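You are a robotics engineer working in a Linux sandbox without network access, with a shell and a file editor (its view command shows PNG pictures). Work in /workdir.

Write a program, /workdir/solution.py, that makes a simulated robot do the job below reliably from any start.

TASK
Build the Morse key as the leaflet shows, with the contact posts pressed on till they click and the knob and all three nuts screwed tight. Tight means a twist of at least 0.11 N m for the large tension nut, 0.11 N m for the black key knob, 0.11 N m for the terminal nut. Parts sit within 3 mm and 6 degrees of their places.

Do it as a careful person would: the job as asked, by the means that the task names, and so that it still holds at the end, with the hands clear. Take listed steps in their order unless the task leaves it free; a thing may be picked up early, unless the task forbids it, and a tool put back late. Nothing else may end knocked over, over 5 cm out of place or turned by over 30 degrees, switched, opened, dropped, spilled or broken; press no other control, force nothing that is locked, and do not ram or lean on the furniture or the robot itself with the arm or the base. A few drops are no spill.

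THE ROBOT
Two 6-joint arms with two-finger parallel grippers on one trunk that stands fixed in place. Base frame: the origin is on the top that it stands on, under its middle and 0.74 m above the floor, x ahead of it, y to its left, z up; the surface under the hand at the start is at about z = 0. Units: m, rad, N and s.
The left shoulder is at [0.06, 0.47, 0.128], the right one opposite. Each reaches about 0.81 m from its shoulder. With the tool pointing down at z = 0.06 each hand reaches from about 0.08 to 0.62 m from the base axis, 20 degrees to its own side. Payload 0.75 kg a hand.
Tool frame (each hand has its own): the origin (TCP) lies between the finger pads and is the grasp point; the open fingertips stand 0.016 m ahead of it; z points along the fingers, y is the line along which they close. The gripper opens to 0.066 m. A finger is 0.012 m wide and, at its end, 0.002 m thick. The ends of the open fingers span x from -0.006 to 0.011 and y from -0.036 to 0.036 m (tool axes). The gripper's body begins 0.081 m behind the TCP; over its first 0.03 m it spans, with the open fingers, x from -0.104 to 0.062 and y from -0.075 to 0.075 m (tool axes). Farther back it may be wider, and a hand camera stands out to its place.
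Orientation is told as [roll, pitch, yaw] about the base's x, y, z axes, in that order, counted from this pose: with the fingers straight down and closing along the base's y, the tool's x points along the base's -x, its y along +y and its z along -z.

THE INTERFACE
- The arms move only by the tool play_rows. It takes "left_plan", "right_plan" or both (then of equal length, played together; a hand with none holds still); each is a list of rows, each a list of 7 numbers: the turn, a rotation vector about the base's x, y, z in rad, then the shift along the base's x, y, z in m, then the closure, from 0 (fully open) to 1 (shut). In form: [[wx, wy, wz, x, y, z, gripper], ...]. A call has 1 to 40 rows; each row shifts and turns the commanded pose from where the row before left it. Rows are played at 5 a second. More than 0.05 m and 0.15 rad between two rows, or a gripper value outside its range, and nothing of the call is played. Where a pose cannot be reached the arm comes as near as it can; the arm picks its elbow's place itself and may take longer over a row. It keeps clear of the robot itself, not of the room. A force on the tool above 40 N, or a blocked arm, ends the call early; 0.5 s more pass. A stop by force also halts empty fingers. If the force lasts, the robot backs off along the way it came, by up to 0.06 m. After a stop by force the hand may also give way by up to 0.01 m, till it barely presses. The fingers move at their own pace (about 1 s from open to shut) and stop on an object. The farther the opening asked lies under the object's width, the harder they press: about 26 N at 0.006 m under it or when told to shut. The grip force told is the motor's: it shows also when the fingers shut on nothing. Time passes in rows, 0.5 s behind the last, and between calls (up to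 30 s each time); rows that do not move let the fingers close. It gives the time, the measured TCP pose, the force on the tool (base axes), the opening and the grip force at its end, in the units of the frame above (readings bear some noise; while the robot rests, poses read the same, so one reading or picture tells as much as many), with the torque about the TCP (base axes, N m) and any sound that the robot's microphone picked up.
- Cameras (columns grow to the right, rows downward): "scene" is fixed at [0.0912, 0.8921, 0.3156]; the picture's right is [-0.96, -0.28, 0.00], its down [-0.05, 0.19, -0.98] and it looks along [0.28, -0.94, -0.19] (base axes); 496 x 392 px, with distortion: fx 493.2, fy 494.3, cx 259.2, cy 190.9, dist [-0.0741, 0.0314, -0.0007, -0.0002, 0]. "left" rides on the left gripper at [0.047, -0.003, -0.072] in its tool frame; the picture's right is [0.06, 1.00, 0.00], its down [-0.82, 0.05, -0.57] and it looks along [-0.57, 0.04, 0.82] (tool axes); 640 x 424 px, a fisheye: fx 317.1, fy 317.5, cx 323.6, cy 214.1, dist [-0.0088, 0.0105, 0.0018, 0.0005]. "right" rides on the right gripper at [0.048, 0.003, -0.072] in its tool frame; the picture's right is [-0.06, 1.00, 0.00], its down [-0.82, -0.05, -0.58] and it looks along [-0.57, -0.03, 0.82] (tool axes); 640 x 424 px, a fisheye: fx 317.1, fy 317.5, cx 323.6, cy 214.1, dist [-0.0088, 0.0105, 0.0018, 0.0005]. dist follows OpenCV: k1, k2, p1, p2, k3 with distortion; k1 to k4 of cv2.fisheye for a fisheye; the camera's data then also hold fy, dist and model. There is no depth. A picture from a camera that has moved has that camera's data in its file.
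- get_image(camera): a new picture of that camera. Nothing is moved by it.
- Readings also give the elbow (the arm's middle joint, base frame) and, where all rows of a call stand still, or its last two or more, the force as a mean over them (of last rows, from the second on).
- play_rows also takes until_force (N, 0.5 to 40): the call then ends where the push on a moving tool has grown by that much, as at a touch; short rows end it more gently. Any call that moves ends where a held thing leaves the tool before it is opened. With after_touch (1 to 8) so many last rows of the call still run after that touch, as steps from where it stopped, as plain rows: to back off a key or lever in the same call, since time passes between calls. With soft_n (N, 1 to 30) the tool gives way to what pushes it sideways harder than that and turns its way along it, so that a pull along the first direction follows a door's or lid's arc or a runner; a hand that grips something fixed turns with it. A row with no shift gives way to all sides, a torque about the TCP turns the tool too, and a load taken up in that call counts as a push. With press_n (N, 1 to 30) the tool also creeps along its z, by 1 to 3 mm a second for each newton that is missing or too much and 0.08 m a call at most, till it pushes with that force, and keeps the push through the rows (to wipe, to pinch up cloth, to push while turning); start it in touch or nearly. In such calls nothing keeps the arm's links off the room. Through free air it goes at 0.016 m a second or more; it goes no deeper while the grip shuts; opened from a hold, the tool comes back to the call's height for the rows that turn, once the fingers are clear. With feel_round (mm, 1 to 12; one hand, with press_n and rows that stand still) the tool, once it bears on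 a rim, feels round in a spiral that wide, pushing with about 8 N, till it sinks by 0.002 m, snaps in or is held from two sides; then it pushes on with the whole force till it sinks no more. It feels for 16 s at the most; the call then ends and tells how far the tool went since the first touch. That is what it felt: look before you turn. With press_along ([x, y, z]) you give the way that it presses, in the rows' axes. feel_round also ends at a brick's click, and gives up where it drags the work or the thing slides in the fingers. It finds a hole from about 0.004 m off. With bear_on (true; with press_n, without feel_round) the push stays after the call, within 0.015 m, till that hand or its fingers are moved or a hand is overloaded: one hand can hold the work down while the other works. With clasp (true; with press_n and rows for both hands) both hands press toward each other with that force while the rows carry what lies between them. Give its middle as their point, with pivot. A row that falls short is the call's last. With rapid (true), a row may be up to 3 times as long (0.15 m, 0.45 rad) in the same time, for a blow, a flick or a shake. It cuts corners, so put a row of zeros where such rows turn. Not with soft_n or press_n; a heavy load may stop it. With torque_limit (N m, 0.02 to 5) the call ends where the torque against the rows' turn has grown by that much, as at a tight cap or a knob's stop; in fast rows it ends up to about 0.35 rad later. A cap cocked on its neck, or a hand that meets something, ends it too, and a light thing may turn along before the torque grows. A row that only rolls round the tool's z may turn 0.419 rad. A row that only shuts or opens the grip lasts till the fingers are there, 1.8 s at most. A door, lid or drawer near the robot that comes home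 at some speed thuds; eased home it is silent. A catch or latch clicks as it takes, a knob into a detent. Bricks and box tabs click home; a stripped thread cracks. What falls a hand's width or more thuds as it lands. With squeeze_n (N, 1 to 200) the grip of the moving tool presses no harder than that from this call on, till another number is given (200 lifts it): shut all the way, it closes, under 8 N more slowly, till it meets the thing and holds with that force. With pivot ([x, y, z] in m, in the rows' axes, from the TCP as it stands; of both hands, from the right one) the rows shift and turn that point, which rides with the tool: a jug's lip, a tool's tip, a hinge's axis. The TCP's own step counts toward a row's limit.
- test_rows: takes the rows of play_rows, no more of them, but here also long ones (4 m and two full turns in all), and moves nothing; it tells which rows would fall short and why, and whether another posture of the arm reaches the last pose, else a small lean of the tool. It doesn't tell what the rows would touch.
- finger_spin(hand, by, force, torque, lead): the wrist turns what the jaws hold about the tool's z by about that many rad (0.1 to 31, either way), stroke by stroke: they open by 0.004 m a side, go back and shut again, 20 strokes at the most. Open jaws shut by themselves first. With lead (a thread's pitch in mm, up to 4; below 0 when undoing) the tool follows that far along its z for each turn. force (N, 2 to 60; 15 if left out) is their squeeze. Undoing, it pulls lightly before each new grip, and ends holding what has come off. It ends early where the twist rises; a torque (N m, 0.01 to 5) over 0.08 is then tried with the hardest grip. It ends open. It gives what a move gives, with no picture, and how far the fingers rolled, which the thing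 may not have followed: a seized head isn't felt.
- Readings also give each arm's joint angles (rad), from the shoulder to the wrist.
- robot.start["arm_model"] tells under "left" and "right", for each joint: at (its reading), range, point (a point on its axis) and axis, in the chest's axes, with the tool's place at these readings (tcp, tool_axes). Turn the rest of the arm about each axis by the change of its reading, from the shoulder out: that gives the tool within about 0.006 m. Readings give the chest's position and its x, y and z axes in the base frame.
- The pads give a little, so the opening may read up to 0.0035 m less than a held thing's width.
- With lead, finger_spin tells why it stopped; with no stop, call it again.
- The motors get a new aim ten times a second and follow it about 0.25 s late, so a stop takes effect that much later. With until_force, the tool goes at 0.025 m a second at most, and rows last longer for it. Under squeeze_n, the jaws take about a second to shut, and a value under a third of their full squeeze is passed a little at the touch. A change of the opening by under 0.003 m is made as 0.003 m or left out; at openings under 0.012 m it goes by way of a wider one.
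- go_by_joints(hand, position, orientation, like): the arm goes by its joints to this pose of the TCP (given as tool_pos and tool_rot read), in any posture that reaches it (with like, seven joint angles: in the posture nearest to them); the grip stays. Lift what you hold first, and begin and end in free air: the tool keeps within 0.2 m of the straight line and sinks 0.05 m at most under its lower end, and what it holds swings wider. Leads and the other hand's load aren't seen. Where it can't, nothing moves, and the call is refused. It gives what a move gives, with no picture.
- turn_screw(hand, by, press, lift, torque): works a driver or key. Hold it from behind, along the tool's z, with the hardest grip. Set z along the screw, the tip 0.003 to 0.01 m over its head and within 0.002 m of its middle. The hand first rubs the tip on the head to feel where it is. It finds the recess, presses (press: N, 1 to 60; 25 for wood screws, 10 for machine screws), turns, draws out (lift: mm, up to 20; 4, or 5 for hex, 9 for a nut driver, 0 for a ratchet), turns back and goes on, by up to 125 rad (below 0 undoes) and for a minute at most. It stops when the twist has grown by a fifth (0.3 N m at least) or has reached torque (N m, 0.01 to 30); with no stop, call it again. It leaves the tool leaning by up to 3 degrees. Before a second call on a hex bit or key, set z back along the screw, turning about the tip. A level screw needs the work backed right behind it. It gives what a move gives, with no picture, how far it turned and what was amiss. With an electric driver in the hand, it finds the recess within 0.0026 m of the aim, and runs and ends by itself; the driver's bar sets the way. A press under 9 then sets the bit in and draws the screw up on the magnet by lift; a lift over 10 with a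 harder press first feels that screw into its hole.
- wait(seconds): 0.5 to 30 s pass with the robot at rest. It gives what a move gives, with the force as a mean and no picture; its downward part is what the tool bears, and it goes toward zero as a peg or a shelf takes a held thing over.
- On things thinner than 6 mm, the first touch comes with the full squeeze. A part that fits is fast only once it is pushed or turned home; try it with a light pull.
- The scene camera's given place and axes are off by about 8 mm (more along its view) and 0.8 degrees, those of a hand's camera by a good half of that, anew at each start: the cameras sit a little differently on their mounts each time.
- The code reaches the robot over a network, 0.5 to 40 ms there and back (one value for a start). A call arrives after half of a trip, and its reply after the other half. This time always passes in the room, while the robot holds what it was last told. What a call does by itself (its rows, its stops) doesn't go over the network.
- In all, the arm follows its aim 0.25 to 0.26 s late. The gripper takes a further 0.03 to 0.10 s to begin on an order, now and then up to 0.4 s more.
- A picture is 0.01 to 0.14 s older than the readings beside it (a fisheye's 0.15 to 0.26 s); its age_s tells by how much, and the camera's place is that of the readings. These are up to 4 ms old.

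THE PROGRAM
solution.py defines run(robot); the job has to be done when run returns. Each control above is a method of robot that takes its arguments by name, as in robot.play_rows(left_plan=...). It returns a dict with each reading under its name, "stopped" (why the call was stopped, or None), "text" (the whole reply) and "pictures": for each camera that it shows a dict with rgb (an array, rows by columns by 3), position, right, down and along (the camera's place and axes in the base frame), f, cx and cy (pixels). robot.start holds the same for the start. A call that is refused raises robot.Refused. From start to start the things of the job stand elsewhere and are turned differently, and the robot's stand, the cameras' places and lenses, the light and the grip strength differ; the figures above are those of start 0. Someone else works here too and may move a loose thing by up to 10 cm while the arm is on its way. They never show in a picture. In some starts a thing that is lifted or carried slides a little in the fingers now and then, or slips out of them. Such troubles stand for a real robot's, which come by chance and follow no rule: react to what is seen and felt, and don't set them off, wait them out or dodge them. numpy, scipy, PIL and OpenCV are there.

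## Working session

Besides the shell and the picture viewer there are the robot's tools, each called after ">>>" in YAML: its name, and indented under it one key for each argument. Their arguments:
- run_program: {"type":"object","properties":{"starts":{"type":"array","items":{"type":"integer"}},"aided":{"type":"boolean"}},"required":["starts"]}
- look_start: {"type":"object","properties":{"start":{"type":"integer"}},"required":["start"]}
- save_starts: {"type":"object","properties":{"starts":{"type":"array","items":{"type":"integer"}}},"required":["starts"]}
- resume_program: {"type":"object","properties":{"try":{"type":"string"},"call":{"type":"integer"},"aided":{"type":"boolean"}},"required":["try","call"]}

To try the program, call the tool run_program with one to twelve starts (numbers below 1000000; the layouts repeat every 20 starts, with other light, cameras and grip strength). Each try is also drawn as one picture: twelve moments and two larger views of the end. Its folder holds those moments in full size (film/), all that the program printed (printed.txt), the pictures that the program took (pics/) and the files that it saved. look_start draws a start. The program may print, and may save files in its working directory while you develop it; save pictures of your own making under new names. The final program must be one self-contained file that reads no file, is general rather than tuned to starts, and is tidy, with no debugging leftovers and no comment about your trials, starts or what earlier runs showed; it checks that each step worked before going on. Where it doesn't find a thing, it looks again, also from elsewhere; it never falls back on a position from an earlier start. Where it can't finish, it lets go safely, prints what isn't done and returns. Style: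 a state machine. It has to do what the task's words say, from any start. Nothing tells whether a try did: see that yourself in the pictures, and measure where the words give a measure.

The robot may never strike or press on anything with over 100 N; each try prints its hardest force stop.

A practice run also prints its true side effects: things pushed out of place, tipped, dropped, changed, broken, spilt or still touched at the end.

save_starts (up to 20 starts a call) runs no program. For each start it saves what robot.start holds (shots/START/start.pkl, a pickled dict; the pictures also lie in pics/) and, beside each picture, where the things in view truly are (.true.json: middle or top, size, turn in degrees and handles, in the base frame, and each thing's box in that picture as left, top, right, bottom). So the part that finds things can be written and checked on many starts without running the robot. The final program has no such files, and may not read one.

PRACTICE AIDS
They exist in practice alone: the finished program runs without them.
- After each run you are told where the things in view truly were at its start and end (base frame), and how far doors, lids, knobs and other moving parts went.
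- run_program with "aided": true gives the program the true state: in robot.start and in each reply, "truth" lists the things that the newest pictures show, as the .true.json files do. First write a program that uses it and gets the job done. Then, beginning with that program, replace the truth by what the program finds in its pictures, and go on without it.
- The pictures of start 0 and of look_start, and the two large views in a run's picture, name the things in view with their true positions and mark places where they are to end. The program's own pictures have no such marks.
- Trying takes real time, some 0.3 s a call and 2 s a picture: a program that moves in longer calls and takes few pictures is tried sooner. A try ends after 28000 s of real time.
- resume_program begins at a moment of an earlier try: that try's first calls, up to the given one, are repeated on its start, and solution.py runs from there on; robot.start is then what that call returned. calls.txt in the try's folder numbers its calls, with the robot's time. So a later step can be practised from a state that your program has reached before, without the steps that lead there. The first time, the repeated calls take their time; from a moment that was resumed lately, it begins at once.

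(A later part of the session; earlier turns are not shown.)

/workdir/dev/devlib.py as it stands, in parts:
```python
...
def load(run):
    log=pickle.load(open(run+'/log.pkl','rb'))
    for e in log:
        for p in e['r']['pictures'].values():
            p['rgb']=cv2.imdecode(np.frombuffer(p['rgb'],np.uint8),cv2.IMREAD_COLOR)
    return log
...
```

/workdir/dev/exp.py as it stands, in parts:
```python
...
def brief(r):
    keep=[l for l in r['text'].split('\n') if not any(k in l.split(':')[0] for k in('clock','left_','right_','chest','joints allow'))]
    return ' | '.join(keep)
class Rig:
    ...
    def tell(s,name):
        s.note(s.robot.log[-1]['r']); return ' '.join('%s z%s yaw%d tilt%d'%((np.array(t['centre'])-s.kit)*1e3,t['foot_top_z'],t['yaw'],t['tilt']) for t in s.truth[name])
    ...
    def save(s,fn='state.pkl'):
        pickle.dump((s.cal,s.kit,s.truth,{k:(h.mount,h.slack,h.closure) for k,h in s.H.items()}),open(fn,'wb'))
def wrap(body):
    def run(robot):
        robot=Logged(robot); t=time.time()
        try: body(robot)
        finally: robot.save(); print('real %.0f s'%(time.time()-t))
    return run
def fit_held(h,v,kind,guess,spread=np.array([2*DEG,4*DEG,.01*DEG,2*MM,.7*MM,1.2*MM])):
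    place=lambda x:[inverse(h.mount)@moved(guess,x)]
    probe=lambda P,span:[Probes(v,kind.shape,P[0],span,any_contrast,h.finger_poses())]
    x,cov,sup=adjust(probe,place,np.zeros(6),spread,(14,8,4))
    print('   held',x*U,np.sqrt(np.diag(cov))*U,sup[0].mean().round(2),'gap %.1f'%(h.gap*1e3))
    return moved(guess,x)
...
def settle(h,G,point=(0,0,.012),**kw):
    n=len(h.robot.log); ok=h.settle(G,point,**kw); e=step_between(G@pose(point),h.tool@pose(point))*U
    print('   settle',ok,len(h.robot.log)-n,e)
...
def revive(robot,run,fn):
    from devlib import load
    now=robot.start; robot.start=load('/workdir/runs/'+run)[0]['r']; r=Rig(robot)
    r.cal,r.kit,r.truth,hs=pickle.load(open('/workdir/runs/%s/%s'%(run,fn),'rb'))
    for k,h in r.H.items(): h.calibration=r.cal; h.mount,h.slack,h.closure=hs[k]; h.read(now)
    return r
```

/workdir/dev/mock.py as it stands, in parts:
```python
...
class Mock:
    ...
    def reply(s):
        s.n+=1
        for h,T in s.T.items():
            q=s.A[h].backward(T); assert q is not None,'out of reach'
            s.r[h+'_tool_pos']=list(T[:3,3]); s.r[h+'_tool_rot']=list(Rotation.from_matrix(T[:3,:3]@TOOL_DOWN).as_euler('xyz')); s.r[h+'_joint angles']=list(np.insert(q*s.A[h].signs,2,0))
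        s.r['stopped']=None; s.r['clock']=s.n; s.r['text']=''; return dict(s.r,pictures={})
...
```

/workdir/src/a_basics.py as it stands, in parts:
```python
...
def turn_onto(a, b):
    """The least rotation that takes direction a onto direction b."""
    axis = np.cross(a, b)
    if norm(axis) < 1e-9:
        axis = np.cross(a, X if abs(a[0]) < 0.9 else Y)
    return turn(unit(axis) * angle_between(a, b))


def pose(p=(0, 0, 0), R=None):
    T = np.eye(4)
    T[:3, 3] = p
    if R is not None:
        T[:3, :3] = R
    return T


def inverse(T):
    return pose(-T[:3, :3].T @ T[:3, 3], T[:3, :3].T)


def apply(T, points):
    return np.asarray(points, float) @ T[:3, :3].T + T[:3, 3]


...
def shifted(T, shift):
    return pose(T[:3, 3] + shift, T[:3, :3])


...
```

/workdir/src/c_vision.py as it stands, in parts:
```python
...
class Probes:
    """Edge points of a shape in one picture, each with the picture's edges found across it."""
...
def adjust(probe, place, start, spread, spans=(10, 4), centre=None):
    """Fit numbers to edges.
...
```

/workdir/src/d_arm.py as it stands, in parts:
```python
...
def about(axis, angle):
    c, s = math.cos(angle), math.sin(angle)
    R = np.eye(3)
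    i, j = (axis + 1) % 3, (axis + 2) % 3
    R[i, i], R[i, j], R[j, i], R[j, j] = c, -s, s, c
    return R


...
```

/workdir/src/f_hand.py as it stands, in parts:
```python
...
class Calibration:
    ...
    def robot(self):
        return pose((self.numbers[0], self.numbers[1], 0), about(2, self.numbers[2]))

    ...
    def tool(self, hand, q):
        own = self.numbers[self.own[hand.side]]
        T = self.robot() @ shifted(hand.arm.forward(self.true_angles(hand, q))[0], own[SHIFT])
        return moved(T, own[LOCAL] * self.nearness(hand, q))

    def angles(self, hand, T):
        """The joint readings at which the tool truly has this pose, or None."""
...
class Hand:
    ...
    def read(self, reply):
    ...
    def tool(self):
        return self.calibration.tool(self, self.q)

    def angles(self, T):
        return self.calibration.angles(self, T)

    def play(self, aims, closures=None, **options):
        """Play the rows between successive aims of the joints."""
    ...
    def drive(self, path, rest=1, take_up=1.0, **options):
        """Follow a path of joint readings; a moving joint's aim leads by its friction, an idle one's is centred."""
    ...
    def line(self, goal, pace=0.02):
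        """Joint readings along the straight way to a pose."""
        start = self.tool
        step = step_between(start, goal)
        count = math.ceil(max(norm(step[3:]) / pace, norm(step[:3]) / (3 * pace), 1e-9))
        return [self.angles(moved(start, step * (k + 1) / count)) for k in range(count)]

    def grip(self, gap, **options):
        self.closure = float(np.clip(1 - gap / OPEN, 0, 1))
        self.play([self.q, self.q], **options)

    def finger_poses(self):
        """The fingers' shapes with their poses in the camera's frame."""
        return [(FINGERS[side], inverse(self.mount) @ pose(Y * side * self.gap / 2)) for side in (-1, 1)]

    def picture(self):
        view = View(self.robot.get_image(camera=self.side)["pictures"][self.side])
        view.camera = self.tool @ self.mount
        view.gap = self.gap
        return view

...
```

View /workdir/tmp/m0.png

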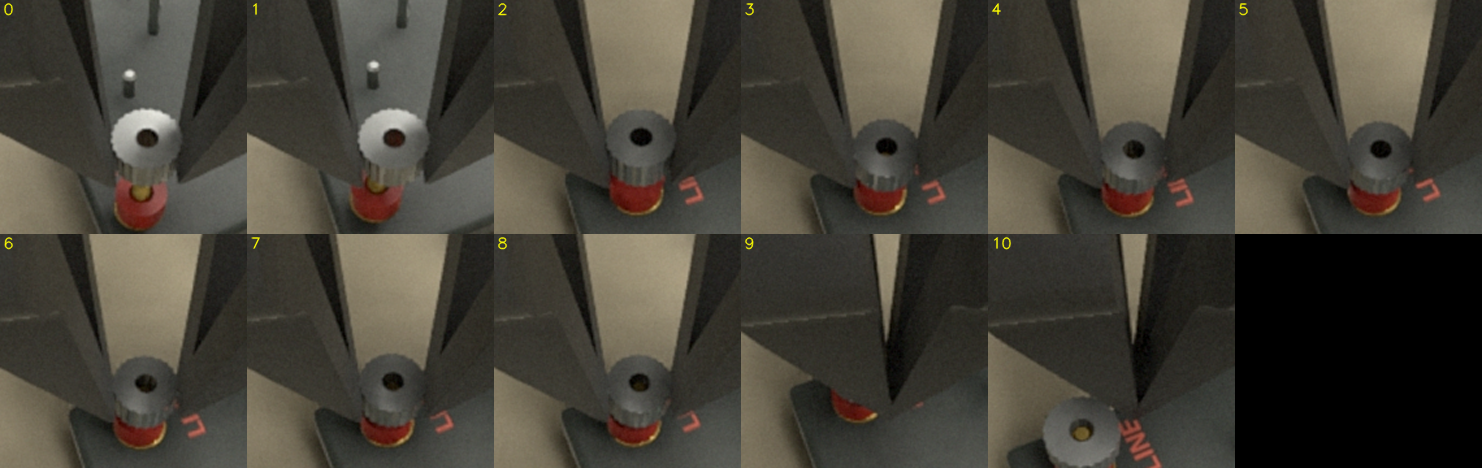

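```bash
cd /workdir; cat > solution.py <<'E'
import sys; sys.path.insert(0,'/workdir/dev')
from exp import *
def body(robot):
    r=revive(robot,'013_start1','state_ter.pkl'); h=r.H['right']; kind=NUT; seat=np.array((*LINE,39.5))*MM
    v=h.picture(); held=fit_held(h,v,kind,pose((0,0,.02),about(0,math.pi)))
    G=shifted(h.tool,seat-apply(h.tool,held[:3,3]))
    def show(tag): print('  %s'%tag,(h.tool[:3,3]-seat)*1e3,'q6 %.2f'%h.q[5],'F',h.force,'tz',h.reply['right_torque'][2],'gap %.1f'%(h.gap*1e3),brief(h.reply)[:150])
    def truth(): print('     ',r.tell(kind.name)[:44],r.tell('morse key base'),h.reply['clock'])
    def roll(to,pace=.4,**kw):
        c=h.q+h.arm.sag(h.q); n=int(abs(to-h.q[5])/pace)+1
        h.play([c+h.slack,c]+[np.r_[c[:5],x] for x in np.linspace(c[5],to,n+1)[1:]],**kw); h.slack=np.zeros(6)
        if h.reply['stopped']: h.slack=-h.arm.sag(h.q)
    h.drive(h.line(shifted(G,Z*.003),.002)); show('down')
    c=h.q+h.arm.sag(h.q); lead=h.angles(shifted(h.tool,-Z*.006))-h.q; lead[5]=0; lead+=np.sign(lead)*h.arm.play(h.q)*[0,1,1,0,0,0]
    h.play([c+h.slack]+[np.r_[(c+lead)[:5],x] for x in np.linspace(c[5],2.8,13)]); h.slack=np.clip(c+lead-h.q-h.arm.sag(h.q),-.04,.04)*[1,1,1,1,1,0]; show('first')
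    nut=pose(apply(h.tool,held[:3,3]))
    def centre(x):
        nonlocal nut
        v=h.picture(); truth()
        place=lambda d:[inverse(v.camera)@shifted(nut,d)]
        d,cov,sup=adjust(lambda P,span:[Probes(v,kind.shape,P[0],span,any_contrast,h.finger_poses(),kind.shape.edges[:,0,2]>.004)],place,np.zeros(3),np.full(3,2*MM),(14,8,4)); nut=shifted(nut,d)
        print('   nut',(nut[:3,3]-seat)*1e3,np.sqrt(np.diag(cov))*1e3,sup[0].mean().round(2))
        R=turn_onto(h.tool[:3,2],-Z)@h.tool[:3,:3]; settle(h,pose(nut[:3,3]+Z*.020-R[:,0]*x,R),tilt=1.5*DEG)
    for k in range(9):
        h.grip(.025); roll(-2.8); centre(.0005); h.grip(0,squeeze_n=12); show('shut'); roll(2.8,torque_limit=.06); show('turn')
        if h.reply['stopped']: break
    h.grip(.025); roll(0); centre(.003); r.save(); print('call',len(robot.log)); h.grip(0,squeeze_n=200); show('shut')
    c=h.q+h.arm.sag(h.q); h.play([c+h.slack,c])
    for k in range(14):
        d=c+np.eye(6)[5]*.05; h.play([c,d,d,d]); c=d; show('step %.2f'%c[5])
        if k%4==3: h.picture(); truth()
        if h.reply['stopped']: break
    h.grip(.025); h.picture(); truth()
run=wrap(body)
E
python dev/mock.py runs/013_start1 | tail -3
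```

```text
      [-127.   39.   17.] z[0.01, 0.023] yaw-147 t [ 0.  0. 43.] z[0.01, 0.075] yaw-90 tilt0 130
real 1 s
mock ok 130
```

>>> resume_program:
  try: "013_start1"
  call: 52
  aided: true

```text
start 1: the program ran to its end; ended at 197 s after 92 calls; force stops 0; side effects: none; picture: runs/015_start1/film.png
truly, at the start (base frame, m): brass bearing cradle middle [0.438, 0.136, 0.027], turned 74.0 degrees; coil spring middle [0.297, -0.236, 0.02], turned 11.0 degrees; brass key lever middle [0.388, -0.361, 0.022], turned -32.0 degrees; white bush middle [0.165, -0.109, 0.007], turned 104.0 degrees; brown finger plate middle [0.38, -0.31, 0.02], turned -90.0 degrees; green collar middle [0.398, 0.213, 0.015], turned -169.0 degrees; red collar middle [0.199, -0.28, 0.015], turned -31.0 degrees; contact post middle [0.433, -0.002, 0.017], turned -95.0 degrees; contact post middle [0.472, 0.018, 0.007], turned -135.0 degrees; large tension nut middle [0.292, -0.185, 0.017], turned 28.0 degrees; black key knob middle [0.29, -0.31, 0.024], turned -90.0 degrees; terminal nut middle [0.193, -0.031, 0.017], turned -147.0 degrees; terminal nut middle [0.217, 0.188, 0.017], turned 117.0 degrees; morse key base middle [0.32, -0.07, 0.043], turned -90.0 degrees; beige job board middle [0.32, -0.07, 0.012], turned -90.0 degrees; morse key leaflet middle [0.589, -0.074, 0.133], turned -90.0 degrees
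truly, at the end (base frame, m): brass bearing cradle middle [0.438, 0.136, 0.026], turned 74.0 degrees; coil spring middle [0.297, -0.236, 0.02], turned 11.0 degrees; brass key lever middle [0.388, -0.361, 0.022], turned -32.0 degrees; white bush middle [0.165, -0.109, 0.007], turned 104.0 degrees; brown finger plate middle [0.38, -0.31, 0.02], turned -90.0 degrees; green collar middle [0.398, 0.213, 0.015], turned -169.0 degrees; red collar middle [0.39, -0.097, 0.035], turned -41.0 degrees; contact post middle [0.433, -0.002, 0.017], turned -95.0 degrees; contact post middle [0.472, 0.018, 0.007], turned -135.0 degrees; large tension nut middle [0.292, -0.185, 0.016], turned 28.0 degrees; black key knob middle [0.29, -0.31, 0.024], turned -90.0 degrees; terminal nut middle [0.389, -0.097, 0.046], turned -33.0 degrees; terminal nut middle [0.217, 0.188, 0.016], turned 117.0 degrees; morse key base middle [0.327, -0.066, 0.043], turned -83.0 degrees; beige job board middle [0.32, -0.07, 0.012], turned -90.0 degrees; duster middle [0.302, 0.401, 0.018], its own corners [[0.232, 0.376, 0.001], [0.18, 0.428, 0.007], [0.45, 0.406, 0.001], [0.328, 0.286, 0.001]], 28% lying open
til [ 0. -1. 43.] z[0.01, 0.075] yaw-91 tilt0 147.8
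   nut [-0.77 -1.27  2.61] [0.29 0.14 0.56] 0.72
   settle True 5 [-0.36  0.02  0.12 -0.04  0.11  0.76]
  shut [-1.11 -1.33 23.48] q6 -2.80 F [-3.7 -3.6  0.5] tz 0.08 gap 16.0 
  turn [-2.3  -2.9  23.49] q6 2.80 F [-10.4 -12.   -1. ] tz 0.06 gap 16.3 
      [ 57. -40.  46.] z[0.04, 0.053] yaw-25 tilt0 [ 0. -1. 43.] z[0.01, 0.075] yaw-91 tilt0 162.9
   nut [-0.64 -1.44  1.64] [0.29 0.14 0.58] 0.76
   settle True 1 [-0.63 -0.12  0.64 -0.04 -0.29 -0.05]
  shut [-1.55 -1.33 21.09] q6 -2.80 F [3.1 4.2 4.5] tz -0.04 gap 16.3 
  turn [-11.37   7.37  19.56] q6 1.69 F [2.5 3.  2.1] tz -0.04 gap 0.0 stopped in row 13 (right hand): the held thing left the tool; the commanded pose is now the measured one
      [ 63. -34.  46.] z[0.04, 0.053] yaw-38 tilt0 [ 3.  2. 42.] z[0.01, 0.075] yaw-87 tilt0 172.5
   nut [-1.54 -0.48  2.32] [0.6  0.49 1.3 ] 0.55
   settle True 6 [ 0.89 -0.36  0.2   0.46  0.32  0.94]
call 72
  shut [ 0.38  0.43 23.06] q6 -0.02 F [-1.4 -0.9  2.5] tz -0.03 gap 0.0 
  step 0.03 [ 0.37  0.62 23.06] q6 0.02 F [2.1 1.9 3.8] tz 0.05 gap 0.0 
  step 0.08 [ 0.25  0.71 23.16] q6 0.08 F [-6.9 -8.1 -1.3] tz 0.02 gap 0.0 
  step 0.13 [ 0.14  0.9  23.35] q6 0.13 F [-7.6 -8.5 -1.6] tz 0.02 gap 0.0 
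  step 0.18 [ 0.14  1.12 23.37] q6 0.18 F [-2.6 -3.4  0.2] tz 0.07 gap 0.0 
      [ 68. -29.  46.] z[0.04, 0.053] yaw-34 tilt0 [ 6.  3. 43.] z[0.01, 0.075] yaw-84 tilt0 184.3
  step 0.23 [ 0.03  1.2  23.36] q6 0.23 F [-2.7 -2.9 -0.5] tz 0.02 gap 0.0 
  step 0.28 [-0.05  1.4  23.47] q6 0.28 F [-4.9 -6.1 -0.7] tz 0.03 gap 0.0 
  step 0.33 [ 0.25  1.82 23.38] q6 0.33 F [3.4 5.2 5. ] tz 0.01 gap 0.0 
  step 0.38 [ 0.04  1.92 23.47] q6 0.38 F [-2.3 -1.4  1.4] tz 0.07 gap 0.0 
      [ 68. -29.  46.] z[0.04, 0.053] yaw-34 tilt0 [ 7.  3. 42.] z[0.01, 0.075] yaw-84 tilt0 188.8
  step 0.43 [-0.07  2.08 23.55] q6 0.43 F [-2.1 -1.2  0.1] tz 0.04 gap 0.0 
  step 0.48 [-0.16  2.2  23.56] q6 0.48 F [-2.8 -1.9 -0.5] tz 0.1 gap 0.0 
  step 0.53 [-0.37  2.48 23.65] q6 0.53 F [-1.9 -1.4  1.3] tz 0.07 gap 0.0 
  step 0.58 [-0.28  2.78 23.65] q6 0.58 F [-2.2 -0.7  1. ] tz 0.04 gap 0.0 
      [ 68. -28.  46.] z[0.04, 0.053] yaw-34 tilt0 [ 7.  3. 42.] z[0.01, 0.075] yaw-84 tilt0 193.2
  step 0.63 [ 0.03  2.4  24.55] q6 0.63 F [-9.  -9.6 -2.1] tz -0.01 gap 0.0 
  step 0.68 [ 0.22  2.81 24.54] q6 0.67 F [2.9 5.1 4. ] tz 0.09 gap 0.0 
      [ 69. -27.  46.] z[0.04, 0.053] yaw-33 tilt0 [ 7.  4. 43.] z[0.01, 0.075] yaw-83 tilt0 196.6
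real 248 s
```

```bash
cd /workdir; cut -c1-210 runs/015_start1/printed.txt | head -48
```

```text
   held [ 0.4   1.95  0.    1.49 -0.   -2.07] [0.97 0.93 0.01 0.34 0.2  0.5 ] 0.68 gap 15.4
  down [-0.34  0.22 22.95] q6 -1.95 F [ 1.   2.9 12.7] tz -0.02 gap 15.4 
  first [-0.92 -0.82 19.56] q6 2.79 F [-5.3 -6.8  6.7] tz -0.05 gap 15.4 
      [ 58. -38.  51.] z[0.044, 0.057] yaw69 tilt0 [ 0.  0. 43.] z[0.01, 0.075] yaw-90 tilt0 79.2
   nut [0.22 0.13 5.7 ] [0.29 0.11 0.47] 0.8
   settle False 7 [-0.44  0.25 -0.01 -0.16  0.39 -0.09]
  shut [-0.    0.2  25.44] q6 -2.76 F [-0.7 -1.5 -0.2] tz 0.04 gap 15.8 
  turn [-1.39 -0.69 25.83] q6 2.79 F [-6.5 -7.4 -0.7] tz 0.05 gap 15.7 
      [ 57. -39.  50.] z[0.043, 0.056] yaw108 tilt [ 0. -1. 43.] z[0.01, 0.075] yaw-90 tilt0 95.3
   nut [-0.29 -0.75  5.25] [0.3  0.15 0.58] 0.74
   settle True 4 [-0.81 -0.02  0.09  0.34  0.02  0.12]
  shut [-0.72 -0.73 25.44] q6 -2.79 F [ 2.5  3.5 -0.6] tz 0.03 gap 15.8 
  turn [-1.18 -0.57 25.27] q6 2.80 F [ 3.6  3.1 -0.7] tz 0.05 gap 15.7 
      [ 57. -39.  49.] z[0.043, 0.056] yaw144 tilt [ 0. -1. 43.] z[0.01, 0.075] yaw-91 tilt0 110.4
   nut [-0.16 -0.82  4.63] [0.3  0.15 0.57] 0.74
   settle True 0 [-0.74 -0.   -0.    0.06  0.3   0.64]
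  shut [-0.46 -0.54 25.35] q6 -2.80 F [2.3 2.6 0. ] tz 0.08 gap 15.7 
  turn [-1.12 -0.69 24.87] q6 2.79 F [-6.1 -6.7 -0.7] tz -0.03 gap 15.7 
      [ 57. -39.  48.] z[0.042, 0.055] yaw-180 til [ 0. -1. 43.] z[0.01, 0.075] yaw-91 tilt0 120.3
   nut [-0.62 -1.13  3.66] [0.3  0.14 0.57] 0.75
   settle False 7 [-0.51 -0.12 -0.12  0.56  0.47  0.92]
  shut [-1.63 -1.23 23.08] q6 -2.78 F [ 4.7  5.5 -0.2] tz 0.0 gap 15.8 
  turn [-1.54 -1.44 22.77] q6 2.79 F [-1.6 -1.  -4.5] tz 0.02 gap 15.8 
      [ 57. -39.  48.] z[0.041, 0.054] yaw-143 til [ 0. -1. 43.] z[0.01, 0.075] yaw-91 tilt0 137.1
   nut [-0.64 -0.83  3.18] [0.3  0.14 0.57] 0.72
   settle True 0 [-0.33  0.02  0.    0.02 -0.12 -0.02]
  shut [-1.72 -1.54 23.16] q6 -2.80 F [3.4 5.1 0.7] tz 0.04 gap 15.8 
  turn [-1.71 -1.9  23.06] q6 2.79 F [-0.1 -1.2  0.7] tz 0.05 gap 15.8 
      [ 57. -40.  47.] z[0.041, 0.054] yaw-108 til [ 0. -1. 43.] z[0.01, 0.075] yaw-91 tilt0 147.8
   nut [-0.77 -1.27  2.61] [0.29 0.14 0.56] 0.72
   settle True 5 [-0.36  0.02  0.12 -0.04  0.11  0.76]
  shut [-1.11 -1.33 23.48] q6 -2.80 F [-3.7 -3.6  0.5] tz 0.08 gap 16.0 
  turn [-2.3  -2.9  23.49] q6 2.80 F [-10.4 -12.   -1. ] tz 0.06 gap 16.3 
      [ 57. -40.  46.] z[0.04, 0.053] yaw-25 tilt0 [ 0. -1. 43.] z[0.01, 0.075] yaw-91 tilt0 162.9
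   nut [-0.64 -1.44  1.64] [0.29 0.14 0.58] 0.76
   settle True 1 [-0.63 -0.12  0.64 -0.04 -0.29 -0.05]
  shut [-1.55 -1.33 21.09] q6 -2.80 F [3.1 4.2 4.5] tz -0.04 gap 16.3 
  turn [-11.37   7.37  19.56] q6 1.69 F [2.5 3.  2.1] tz -0.04 gap 0.0 stopped in row 13 (right hand): the held thing left the tool; the commanded pose is now the measured one
      [ 63. -34.  46.] z[0.04, 0.053] yaw-38 tilt0 [ 3.  2. 42.] z[0.01, 0.075] yaw-87 tilt0 172.5
   nut [-1.54 -0.48  2.32] [0.6  0.49 1.3 ] 0.55
   settle True 6 [ 0.89 -0.36  0.2   0.46  0.32  0.94]
call 72
  shut [ 0.38  0.43 23.06] q6 -0.02 F [-1.4 -0.9  2.5] tz -0.03 gap 0.0 
  step 0.03 [ 0.37  0.62 23.06] q6 0.02 F [2.1 1.9 3.8] tz 0.05 gap 0.0 
  step 0.08 [ 0.25  0.71 23.16] q6 0.08 F [-6.9 -8.1 -1.3] tz 0.02 gap 0.0 
  step 0.13 [ 0.14  0.9  23.35] q6 0.13 F [-7.6 -8.5 -1.6] tz 0.02 gap 0.0 
  step 0.18 [ 0.14  1.12 23.37] q6 0.18 F [-2.6 -3.4  0.2] tz 0.07 gap 0.0 
      [ 68. -29.  46.] z[0.04, 0.053] yaw-34 tilt0 [ 6.  3. 43.] z[0.01, 0.075] yaw-84 tilt0 184.3
```

```bash
cd /workdir
grep -n get_image runs/015_start1/calls.txt | tail -14 | tr '\n' ';'; cat > solution.py <<'E'
import sys; sys.path.insert(0,'/workdir/dev')
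from exp import *
def body(robot):
    r=revive(robot,'013_start1','state_ter.pkl'); h=r.H['right']; kind=NUT; seat=np.array((*LINE,39.5))*MM; h.closure=1-.025/OPEN; h.slack*=0
    def show(tag): print('  %s'%tag,(h.tool[:3,3]-seat)*1e3,'q6 %.3f'%h.q[5],'Fz',h.force[2],'tz',h.reply['right_torque'][2],'gap %.1f'%(h.gap*1e3),brief(h.reply)[:250])
    def truth(): print('     ',r.tell(kind.name)[:44],r.tell('morse key base'),h.reply['clock'])
    def roll(to,pace=.4,**kw):
        c=h.q+h.arm.sag(h.q); n=int(abs(to-h.q[5])/pace)+1
        h.play([c+h.slack,c]+[np.r_[c[:5],x] for x in np.linspace(c[5],to,n+1)[1:]],**kw); h.slack=np.zeros(6)
        if h.reply['stopped']: h.slack=-h.arm.sag(h.q)
    nut=pose(seat+(-.0007,-.0013,.0025))
    def centre(x):
        nonlocal nut
        v=h.picture(); truth()
        place=lambda d:[inverse(v.camera)@shifted(nut,d)]
        d,cov,sup=adjust(lambda P,span:[Probes(v,kind.shape,P[0],span,any_contrast,h.finger_poses(),kind.shape.edges[:,0,2]>.004)],place,np.zeros(3),np.full(3,2*MM),(14,8,4)); nut=shifted(nut,d)
        print('   nut',(nut[:3,3]-seat)*1e3,np.sqrt(np.diag(cov))*1e3,sup[0].mean().round(2))
        R=turn_onto(h.tool[:3,2],-Z)@h.tool[:3,:3]; settle(h,pose(nut[:3,3]+Z*.018-R[:,0]*x,R),tilt=1.5*DEG)
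    print([robot.wait(seconds=.5)['right_torque'][2] for k in range(5)],[robot.wait(seconds=2)['right_torque'][2] for k in range(3)])
    roll(-1.5); centre(.001)
    for k in range(2):
        h.read(robot.finger_spin(hand='right',by=9,force=20,torque=.15,lead=.8)); show('spin'); h.picture(); truth()
run=wrap(body)
E
python dev/mock.py runs/013_start1 | tail -1
```

```text
41:41 59.0 s get_image;53:53 69.6 s get_image;58:58 79.2 s get_image;70:70 95.3 s get_image;79:79 110.4 s get_image;84:84 120.3 s get_image;96:96 137.1 s get_image;101:101 147.8 s get_image;111:111 162.9 s get_image;117:117 172.5 s get_image;130:130 184.3 s get_image;135:135 188.8 s get_image;140:140 193.2 s get_image;144:144 196.6 s get_image;mock ok 18
```

>>> resume_program:
  try: "015_start1"
  call: 101
  aided: true

```text
start 1: the program ran to its end; ended at 259 s after 15 calls; force stops 0; side effects: key base is still touched; picture: runs/016_start1/film.png
truly, at the start (base frame, m): brass bearing cradle middle [0.438, 0.136, 0.027], turned 74.0 degrees; coil spring middle [0.297, -0.236, 0.02], turned 11.0 degrees; brass key lever middle [0.388, -0.361, 0.022], turned -32.0 degrees; white bush middle [0.165, -0.109, 0.007], turned 104.0 degrees; brown finger plate middle [0.38, -0.31, 0.02], turned -90.0 degrees; green collar middle [0.398, 0.213, 0.015], turned -169.0 degrees; red collar middle [0.199, -0.28, 0.015], turned -31.0 degrees; contact post middle [0.433, -0.002, 0.017], turned -95.0 degrees; contact post middle [0.472, 0.018, 0.007], turned -135.0 degrees; large tension nut middle [0.292, -0.185, 0.017], turned 28.0 degrees; black key knob middle [0.29, -0.31, 0.024], turned -90.0 degrees; terminal nut middle [0.193, -0.031, 0.017], turned -147.0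 degrees; terminal nut middle [0.217, 0.188, 0.017], turned 117.0 degrees; morse key base middle [0.32, -0.07, 0.043], turned -90.0 degrees; beige job board middle [0.32, -0.07, 0.012], turned -90.0 degrees; morse key leaflet middle [0.589, -0.074, 0.133], turned -90.0 degrees
truly, at the end (base frame, m): brass bearing cradle middle [0.438, 0.136, 0.026], turned 74.0 degrees; coil spring middle [0.297, -0.236, 0.02], turned 11.0 degrees; brass key lever middle [0.388, -0.361, 0.022], turned -32.0 degrees; white bush middle [0.165, -0.109, 0.007], turned 104.0 degrees; brown finger plate middle [0.38, -0.31, 0.02], turned -90.0 degrees; green collar middle [0.398, 0.213, 0.015], turned -169.0 degrees; red collar middle [0.377, -0.11, 0.035], turned -49.0 degrees; contact post middle [0.433, -0.002, 0.017], turned -95.0 degrees; contact post middle [0.472, 0.018, 0.007], turned -135.0 degrees; large tension nut middle [0.292, -0.185, 0.016], turned 28.0 degrees; black key knob middle [0.29, -0.31, 0.024], turned -90.0 degrees; terminal nut middle [0.377, -0.11, 0.046], turned -32.0 degrees; terminal nut middle [0.217, 0.188, 0.016], turned 117.0 degrees; morse key base middle [0.32, -0.071, 0.043], turned -91.0 degrees; beige job board middle [0.32, -0.07, 0.012], turned -90.0 degrees; duster middle [0.302, 0.401, 0.018], its own corners [[0.232, 0.376, 0.001], [0.18, 0.428, 0.007], [0.45, 0.406, 0.001], [0.328, 0.286, 0.001]], 28% lying open
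[-0.04, -0.08, -0.06, -0.07, -0.06] [-0.06, -0.04, -0.02]
      [ 57. -40.  47.] z[0.041, 0.054] yaw-108 til [ 0. -1. 43.] z[0.01, 0.075] yaw-91 tilt0 162.0
   nut [-0.68 -2.24  2.25] [0.21 0.24 0.57] 0.83
   settle True 1 [-0.19 -0.24 -0.38  0.1  -0.24 -0.71]
  spin [-1.97 -2.24 19.91] q6 2.255 Fz -0.5 tz 0.09 gap 16.2 fingers rolled: 4.241 | strokes: 5 | stopped: the arm has no room for the strokes
      [ 57. -40.  47.] z[0.04, 0.053] yaw9 tilt0 [ [-1. -1. 43.] z[0.01, 0.075] yaw-91 tilt0 195.4
  spin [-2.39 -0.28  3.96] q6 1.977 Fz 1.9 tz -0.03 gap 65.9 fingers rolled: 1.134 | strokes: 3 | stopped: the twist at the wrist rose to the torque asked for
      [ 57. -40.  46.] z[0.04, 0.053] yaw-32 tilt0 [ 0. -1. 43.] z[0.01, 0.075] yaw-91 tilt0 259.0
real 166 s
```

```bash
cd /workdir; python - <<'E'
s=open('solution.py').read()
s=s[:s.index("    print([robot.wait")]+'''    centre(.0005); h.grip(0,squeeze_n=200); show('shut'); roll(1.5,squeeze_n=200); show('turn'); h.grip(.025); roll(0); centre(.003); h.grip(0); show('shut')
    c=h.q+h.arm.sag(h.q); h.play([c+h.slack,c])
    for k in range(24):
        d=c+np.eye(6)[5]*.06; h.play([c,d,d,d]); c=d; show('step %.3f'%c[5])
        if k%4==3: h.picture(); truth()
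        if h.reply['stopped']: break
    h.grip(.025); h.picture(); truth()
run=wrap(body)
'''
open('solution.py','w').write(s)
E
python dev/mock.py runs/013_start1 | tail -1
```

```text
mock ok 45
```

>>> resume_program:
  try: "015_start1"
  call: 101
  aided: true

```text
start 1: the program ran to its end; ended at 192 s after 49 calls; force stops 0; side effects: none; picture: runs/017_start1/film.png
truly, at the start (base frame, m): brass bearing cradle middle [0.438, 0.136, 0.027], turned 74.0 degrees; coil spring middle [0.297, -0.236, 0.02], turned 11.0 degrees; brass key lever middle [0.388, -0.361, 0.022], turned -32.0 degrees; white bush middle [0.165, -0.109, 0.007], turned 104.0 degrees; brown finger plate middle [0.38, -0.31, 0.02], turned -90.0 degrees; green collar middle [0.398, 0.213, 0.015], turned -169.0 degrees; red collar middle [0.199, -0.28, 0.015], turned -31.0 degrees; contact post middle [0.433, -0.002, 0.017], turned -95.0 degrees; contact post middle [0.472, 0.018, 0.007], turned -135.0 degrees; large tension nut middle [0.292, -0.185, 0.017], turned 28.0 degrees; black key knob middle [0.29, -0.31, 0.024], turned -90.0 degrees; terminal nut middle [0.193, -0.031, 0.017], turned -147.0 degrees; terminal nut middle [0.217, 0.188, 0.017], turned 117.0 degrees; morse key base middle [0.32, -0.07, 0.043], turned -90.0 degrees; beige job board middle [0.32, -0.07, 0.012], turned -90.0 degrees; morse key leaflet middle [0.589, -0.074, 0.133], turned -90.0 degrees
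truly, at the end (base frame, m): brass bearing cradle middle [0.438, 0.136, 0.027], turned 74.0 degrees; coil spring middle [0.297, -0.236, 0.02], turned 11.0 degrees; brass key lever middle [0.388, -0.361, 0.022], turned -32.0 degrees; white bush middle [0.165, -0.109, 0.007], turned 104.0 degrees; brown finger plate middle [0.38, -0.31, 0.02], turned -90.0 degrees; green collar middle [0.398, 0.213, 0.015], turned -169.0 degrees; red collar middle [0.377, -0.11, 0.035], turned -51.0 degrees; contact post middle [0.433, -0.002, 0.017], turned -95.0 degrees; contact post middle [0.472, 0.018, 0.007], turned -135.0 degrees; large tension nut middle [0.292, -0.185, 0.017], turned 28.0 degrees; black key knob middle [0.29, -0.31, 0.024], turned -90.0 degrees; terminal nut middle [0.377, -0.11, 0.046], turned -38.0 degrees; terminal nut middle [0.217, 0.188, 0.017], turned 117.0 degrees; morse key base middle [0.32, -0.071, 0.043], turned -91.0 degrees; beige job board middle [0.32, -0.07, 0.012], turned -90.0 degrees; duster middle [0.302, 0.401, 0.018], its own corners [[0.232, 0.376, 0.001], [0.18, 0.428, 0.007], [0.45, 0.406, 0.001], [0.328, 0.286, 0.001]], 28% lying open
tilt0 157.9
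   nut [-2.2  -1.95  1.54] [0.24 0.21 0.52] 0.8
   settle True 5 [ 0.62 -0.81  0.07 -0.44 -0.19  0.17]
  shut [-0.47 -0.3  19.7 ] q6 0.007 Fz -0.4 tz -0.02 gap 15.8 
  step 0.067 [-0.46 -0.27 19.75] q6 0.065 Fz 0.3 tz 0.01 gap 15.8 
  step 0.127 [-0.38 -0.39 19.74] q6 0.121 Fz -0.5 tz 0.09 gap 15.7 
  step 0.187 [-0.29 -0.5  20.02] q6 0.184 Fz -0.3 tz 0.0 gap 15.7 
  step 0.247 [-0.21 -0.62 20.13] q6 0.243 Fz -0.7 tz 0.01 gap 15.5 
      [ 57. -40.  46.] z[0.04, 0.053] yaw-4 tilt0  [ 0. -1. 43.] z[0.01, 0.075] yaw-91 tilt0 168.6
  step 0.307 [-0.13 -0.64 20.15] q6 0.306 Fz -0.3 tz 0.05 gap 15.5 
  step 0.367 [-0.07 -0.79 20.12] q6 0.365 Fz -0.9 tz 0.06 gap 15.5 
  step 0.427 [-0.07 -0.87 20.12] q6 0.421 Fz -0.6 tz 0.04 gap 15.5 
  step 0.487 [ 0.04 -0.96 20.25] q6 0.478 Fz -0.4 tz 0.08 gap 15.4 
      [ 57. -40.  46.] z[0.04, 0.053] yaw-15 tilt0 [ 0. -1. 43.] z[0.01, 0.075] yaw-91 tilt0 173.1
  step 0.547 [ 0.12 -1.07 20.04] q6 0.539 Fz 0.1 tz 0.03 gap 15.4 
  step 0.607 [ 0.2  -1.21 20.02] q6 0.601 Fz -0.3 tz 0.03 gap 15.4 
  step 0.667 [ 0.22 -1.27 20.04] q6 0.660 Fz 0.2 tz 0.09 gap 15.4 
  step 0.727 [ 0.32 -1.38 20.04] q6 0.720 Fz -0.9 tz 0.08 gap 15.4 
      [ 57. -40.  46.] z[0.04, 0.053] yaw-26 tilt0 [-1. -1. 43.] z[0.01, 0.075] yaw-91 tilt0 177.5
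  step 0.787 [ 0.42 -1.57 19.77] q6 0.780 Fz 0.5 tz 0.1 gap 15.5 
  step 0.847 [ 0.41 -1.79 20.15] q6 0.836 Fz 0.1 tz 0.15 gap 15.5 
  step 0.907 [ 0.52 -1.89 20.15] q6 0.893 Fz 0.6 tz 0.19 gap 15.5 
  step 0.967 [ 0.62 -2.06 20.26] q6 0.957 Fz -0.7 tz 0.14 gap 15.5 
      [ 57. -40.  46.] z[0.04, 0.053] yaw-36 tilt0 [ 0. -1. 43.] z[0.01, 0.075] yaw-91 tilt0 182.0
  step 1.027 [ 0.71 -2.28 19.76] q6 1.013 Fz 1.7 tz 0.22 gap 15.7 
  step 1.087 [ 0.43 -2.38 19.96] q6 1.081 Fz 0.2 tz 0.14 gap 15.8 
  step 1.147 [ 0.51 -2.47 20.05] q6 1.133 Fz 0.1 tz 0.22 gap 15.8 
  step 1.207 [ 0.6  -2.71 20.06] q6 1.199 Fz 0.8 tz 0.16 gap 15.8 
      [ 57. -40.  46.] z[0.04, 0.053] yaw-38 tilt0 [ 0. -1. 43.] z[0.01, 0.075] yaw-91 tilt0 186.5
  step 1.267 [ 0.69 -2.8  19.97] q6 1.256 Fz 0.8 tz 0.16 gap 15.8 
  step 1.327 [ 0.92 -3.   19.98] q6 1.321 Fz 1.5 tz 0.16 gap 15.8 
  step 1.387 [ 0.8  -3.18 19.77] q6 1.379 Fz 1.9 tz 0.09 gap 15.8 
  step 1.447 [ 0.4  -3.1  20.16] q6 1.450 Fz -0.1 tz -0.03 gap 15.7 
      [ 57. -40.  46.] z[0.04, 0.053] yaw-38 tilt0 [ 0. -1. 43.] z[0.01, 0.075] yaw-91 tilt0 191.0
      [ 57. -40.  46.] z[0.04, 0.053] yaw-38 tilt0 [ 0. -1. 43.] z[0.01, 0.075] yaw-91 tilt0 191.9
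real 113 s
```

```bash
cd /workdir; cut -c1-150 runs/017_start1/printed.txt | head -22
```

```text
      [ 57. -40.  47.] z[0.041, 0.054] yaw-108 til [ 0. -1. 43.] z[0.01, 0.075] yaw-91 tilt0 147.8
   nut [-1.03 -1.44  2.18] [0.29 0.13 0.56] 0.77
   settle True 4 [-0.18 -0.13  0.29  0.23  0.13  0.82]
  shut [-1.18 -1.33 21.  ] q6 -2.796 Fz 0.5 tz 0.03 gap 15.7 
  turn [-1.95 -1.51 20.63] q6 1.486 Fz 3.6 tz 0.05 gap 15.5 
      [ 57. -40.  46.] z[0.04, 0.053] yaw4 tilt0 [ [ 0. -1. 43.] z[0.01, 0.075] yaw-91 tilt0 157.9
   nut [-2.2  -1.95  1.54] [0.24 0.21 0.52] 0.8
   settle True 5 [ 0.62 -0.81  0.07 -0.44 -0.19  0.17]
  shut [-0.47 -0.3  19.7 ] q6 0.007 Fz -0.4 tz -0.02 gap 15.8 
  step 0.067 [-0.46 -0.27 19.75] q6 0.065 Fz 0.3 tz 0.01 gap 15.8 
  step 0.127 [-0.38 -0.39 19.74] q6 0.121 Fz -0.5 tz 0.09 gap 15.7 
  step 0.187 [-0.29 -0.5  20.02] q6 0.184 Fz -0.3 tz 0.0 gap 15.7 
  step 0.247 [-0.21 -0.62 20.13] q6 0.243 Fz -0.7 tz 0.01 gap 15.5 
      [ 57. -40.  46.] z[0.04, 0.053] yaw-4 tilt0  [ 0. -1. 43.] z[0.01, 0.075] yaw-91 tilt0 168.6
  step 0.307 [-0.13 -0.64 20.15] q6 0.306 Fz -0.3 tz 0.05 gap 15.5 
  step 0.367 [-0.07 -0.79 20.12] q6 0.365 Fz -0.9 tz 0.06 gap 15.5 
  step 0.427 [-0.07 -0.87 20.12] q6 0.421 Fz -0.6 tz 0.04 gap 15.5 
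  step 0.487 [ 0.04 -0.96 20.25] q6 0.478 Fz -0.4 tz 0.08 gap 15.4 
      [ 57. -40.  46.] z[0.04, 0.053] yaw-15 tilt0 [ 0. -1. 43.] z[0.01, 0.075] yaw-91 tilt0 173.1
  step 0.547 [ 0.12 -1.07 20.04] q6 0.539 Fz 0.1 tz 0.03 gap 15.4 
  step 0.607 [ 0.2  -1.21 20.02] q6 0.601 Fz -0.3 tz 0.03 gap 15.4 
  step 0.667 [ 0.22 -1.27 20.04] q6 0.660 Fz 0.2 tz 0.09 gap 15.4 
```

```bash
cd /workdir; python - <<'E'
import sys,glob; sys.path.insert(0,'dev')
import pickle
for f in sorted(glob.glob('runs/*/log.pkl')):
    L=pickle.load(open(f,'rb')); print(f[5:-8],[max(e['r'].get(h+'_grasp_force',0) for e in L) for h in('left','right')],end='; ')
E
grep -n get_image runs/017_start1/calls.txt | tail -9 | tr '\n' ';'; python - <<'E'
s=open('solution.py').read()
s=s[:s.index("    centre(.0005); h.grip(0,squeeze_n=200)")]+'''    nut=pose(seat+(-.002,-.002,.0015)); centre(.001)
    for pace,lim,kw in((.1,.1,{}),(.1,.13,{}),(.2,.16,{}),(.4,.2,{}),(.4,.25,{}),(.4,.3,{})):
        h.grip(0); show('shut %.1f'%h.reply['right_grasp_force']); roll(1.2,pace,torque_limit=lim,**kw); show('turn %s %s'%(pace,lim)); h.grip(.025); roll(0); centre(.001)
run=wrap(body)
'''
open('solution.py','w').write(s)
E
python dev/mock.py runs/013_start1 | tail -1
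```

```text
004_start1 [0.2, 19.7]; 004_start12 [24.0, 0.2]; 004_start16 [0.2, 25.3]; 004_start8 [25.9, 0.2]; 005_start12 [0.2, 0.2]; 005_start18 [0.2, 0.2]; 005_start2 [0.2, 0.3]; 005_start3 [0.2, 0.2]; 005_start4 [0.3, 0.2]; 005_start8 [0.3, 0.3]; 006_start1 [0.2, 0.3]; 009_start1 [0.3, 0.2]; 009_start4 [0.2, 0.2]; 010_start1 [0.2, 0.2]; 011_start1 [0.2, 0.1]; 012_start1 [0.2, 25.7]; 013_start1 [0.2, 25.5]; 013_start8 [0.2, 5.1]; 014_start1 [0.2, 25.2]; 015_start1 [0.3, 25.4]; 016_start1 [0.3, 19.2]; 017_start1 [0.2, 25.9]; 102:102 148.0 s get_image;111:111 157.9 s get_image;123:123 168.6 s get_image;128:128 173.1 s get_image;133:133 177.5 s get_image;138:138 182.0 s get_image;143:143 186.5 s get_image;148:148 191.0 s get_image;150:150 191.9 s get_image;mock ok 67
```

>>> resume_program:
  try: "017_start1"
  call: 111
  aided: true

```text
start 1: the program ran to its end; ended at 217 s after 55 calls; force stops 0; side effects: none; picture: runs/018_start1/film.png
truly, at the start (base frame, m): brass bearing cradle middle [0.438, 0.136, 0.027], turned 74.0 degrees; coil spring middle [0.297, -0.236, 0.02], turned 11.0 degrees; brass key lever middle [0.388, -0.361, 0.022], turned -32.0 degrees; white bush middle [0.165, -0.109, 0.007], turned 104.0 degrees; brown finger plate middle [0.38, -0.31, 0.02], turned -90.0 degrees; green collar middle [0.398, 0.213, 0.015], turned -169.0 degrees; red collar middle [0.199, -0.28, 0.015], turned -31.0 degrees; contact post middle [0.433, -0.002, 0.017], turned -95.0 degrees; contact post middle [0.472, 0.018, 0.007], turned -135.0 degrees; large tension nut middle [0.292, -0.185, 0.017], turned 28.0 degrees; black key knob middle [0.29, -0.31, 0.024], turned -90.0 degrees; terminal nut middle [0.193, -0.031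, 0.017], turned -147.0 degrees; terminal nut middle [0.217, 0.188, 0.017], turned 117.0 degrees; morse key base middle [0.32, -0.07, 0.043], turned -90.0 degrees; beige job board middle [0.32, -0.07, 0.012], turned -90.0 degrees; morse key leaflet middle [0.589, -0.074, 0.133], turned -90.0 degrees
truly, at the end (base frame, m): brass bearing cradle middle [0.438, 0.136, 0.027], turned 74.0 degrees; coil spring middle [0.297, -0.236, 0.02], turned 11.0 degrees; white bush middle [0.165, -0.109, 0.007], turned 104.0 degrees; brown finger plate middle [0.38, -0.31, 0.02], turned -90.0 degrees; green collar middle [0.398, 0.213, 0.015], turned -169.0 degrees; red collar middle [0.378, -0.11, 0.035], turned -50.0 degrees; contact post middle [0.433, -0.002, 0.017], turned -95.0 degrees; contact post middle [0.472, 0.018, 0.007], turned -135.0 degrees; large tension nut middle [0.292, -0.185, 0.017], turned 28.0 degrees; black key knob middle [0.29, -0.31, 0.024], turned -90.0 degrees; terminal nut middle [0.378, -0.11, 0.046], turned -43.0 degrees; terminal nut middle [0.217, 0.188, 0.017], turned 117.0 degrees; morse key base middle [0.321, -0.071, 0.043], turned -91.0 degrees; beige job board middle [0.32, -0.07, 0.012], turned -90.0 degrees; duster middle [0.302, 0.401, 0.018], its own corners [[0.232, 0.376, 0.001], [0.18, 0.428, 0.007], [0.45, 0.406, 0.001], [0.328, 0.286, 0.001]], 28% lying open; morse key leaflet middle [0.589, -0.074, 0.133], turned -90.0 degrees
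      [ 57. -40.  46.] z[0.04, 0.053] yaw4 tilt0 [ [ 0. -1. 43.] z[0.01, 0.075] yaw-91 tilt0 157.9
   nut [-2.03 -2.18  1.32] [0.24 0.21 0.52] 0.79
   settle True 0 [ 0.12 -0.6  -0.    0.07 -0.33 -0.37]
  shut 24.7 [-1.64 -1.57 18.95] q6 0.005 Fz 0.4 tz -0.01 gap 15.8 
  turn 0.1 0.1 [-1.95 -1.78 18.95] q6 0.685 Fz -0.3 tz -0.11 gap 15.4 stopped in row 9 (right hand): the torque grew by the amount asked; the commanded pose is now the measured one
      [ 57. -40.  46.] z[0.04, 0.053] yaw-25 tilt0 [ 0. -1. 43.] z[0.01, 0.075] yaw-91 tilt0 165.9
   nut [-1.98 -2.18  2.16] [0.24 0.21 0.55] 0.78
   settle False 7 [ 0.24 -0.16 -0.23  0.65 -0.42  2.42]
  shut 24.8 [-0.96 -0.92 22.44] q6 -0.017 Fz 0.8 tz -0.02 gap 15.5 
  turn 0.1 0.13 [-0.85 -2.43 23.56] q6 1.200 Fz -1.0 tz 0.11 gap 15.8 
      [ 57. -40.  46.] z[0.04, 0.053] yaw-38 tilt0 [ 0. -1. 43.] z[0.01, 0.075] yaw-91 tilt0 180.6
   nut [-2.71 -3.53  1.65] [0.24 0.21 0.58] 0.77
   settle True 2 [-0.51  0.65  0.26  0.23 -0.05  0.58]
  shut 25.6 [-2.11 -2.52 20.23] q6 0.008 Fz 0.0 tz 0.02 gap 15.8 
  turn 0.2 0.16 [-8.03  0.3  20.07] q6 1.190 Fz 0.8 tz 0.08 gap 12.6 
      [ 57. -40.  46.] z[0.04, 0.053] yaw-42 tilt0 [ 0. -1. 43.] z[0.01, 0.075] yaw-91 tilt0 187.5
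   nut [-2.05 -2.29  1.63] [0.24 0.21 0.55] 0.79
   settle True 1 [-0.08  0.66  0.45 -0.47 -0.13  0.98]
  shut 24.8 [-1.3  -1.93 20.74] q6 -0.000 Fz 0.0 tz -0.03 gap 16.0 
  turn 0.4 0.2 [-7.02  0.31 20.69] q6 1.203 Fz -0.2 tz 0.02 gap 13.4 
      [ 58. -40.  46.] z[0.04, 0.053] yaw-43 tilt0 [ 0. -1. 43.] z[0.01, 0.075] yaw-91 tilt0 194.1
   nut [-1.55 -2.68  1.89] [0.23 0.21 0.54] 0.79
   settle True 5 [0.21 0.64 0.05 0.04 0.32 0.92]
  shut 25.1 [-0.53 -1.65 20.81] q6 0.006 Fz -0.5 tz -0.01 gap 16.0 
  turn 0.4 0.25 [ 0.36 -2.63 20.66] q6 1.187 Fz -1.0 tz 0.18 gap 15.8 
      [ 58. -40.  46.] z[0.04, 0.053] yaw-43 tilt0 [ 0. -1. 43.] z[0.01, 0.075] yaw-91 tilt0 203.6
   nut [-1.45 -2.78  1.92] [0.23 0.2  0.54] 0.79
   settle False 7 [ 0.02  0.61 -0.03 -0.77 -1.5  -1.87]
  shut 24.9 [-1.72 -3.33 18.04] q6 0.018 Fz -0.3 tz 0.04 gap 16.0 
  turn 0.4 0.3 [-7.46 -0.01 18.1 ] q6 1.193 Fz -1.1 tz 0.04 gap 13.4 
      [ 58. -40.  46.] z[0.04, 0.053] yaw-43 tilt0 [ 1. -1. 43.] z[0.01, 0.075] yaw-91 tilt0 214.7
   nut [-1.21 -2.73  2.07] [0.24 0.2  0.53] 0.81
   settle True 2 [ 0.1   0.27  0.1  -0.12  0.07  0.56]
real 124 s
```

```bash
cd /workdir; cut -c1-250 runs/018_start1/printed.txt | grep -v 'settle\|nut \[' | head -10
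```

```text
      [ 57. -40.  46.] z[0.04, 0.053] yaw4 tilt0 [ [ 0. -1. 43.] z[0.01, 0.075] yaw-91 tilt0 157.9
  shut 24.7 [-1.64 -1.57 18.95] q6 0.005 Fz 0.4 tz -0.01 gap 15.8 
  turn 0.1 0.1 [-1.95 -1.78 18.95] q6 0.685 Fz -0.3 tz -0.11 gap 15.4 stopped in row 9 (right hand): the torque grew by the amount asked; the commanded pose is now the measured one
      [ 57. -40.  46.] z[0.04, 0.053] yaw-25 tilt0 [ 0. -1. 43.] z[0.01, 0.075] yaw-91 tilt0 165.9
  shut 24.8 [-0.96 -0.92 22.44] q6 -0.017 Fz 0.8 tz -0.02 gap 15.5 
  turn 0.1 0.13 [-0.85 -2.43 23.56] q6 1.200 Fz -1.0 tz 0.11 gap 15.8 
      [ 57. -40.  46.] z[0.04, 0.053] yaw-38 tilt0 [ 0. -1. 43.] z[0.01, 0.075] yaw-91 tilt0 180.6
  shut 25.6 [-2.11 -2.52 20.23] q6 0.008 Fz 0.0 tz 0.02 gap 15.8 
  turn 0.2 0.16 [-8.03  0.3  20.07] q6 1.190 Fz 0.8 tz 0.08 gap 12.6 
      [ 57. -40.  46.] z[0.04, 0.053] yaw-42 tilt0 [ 0. -1. 43.] z[0.01, 0.075] yaw-91 tilt0 187.5
```

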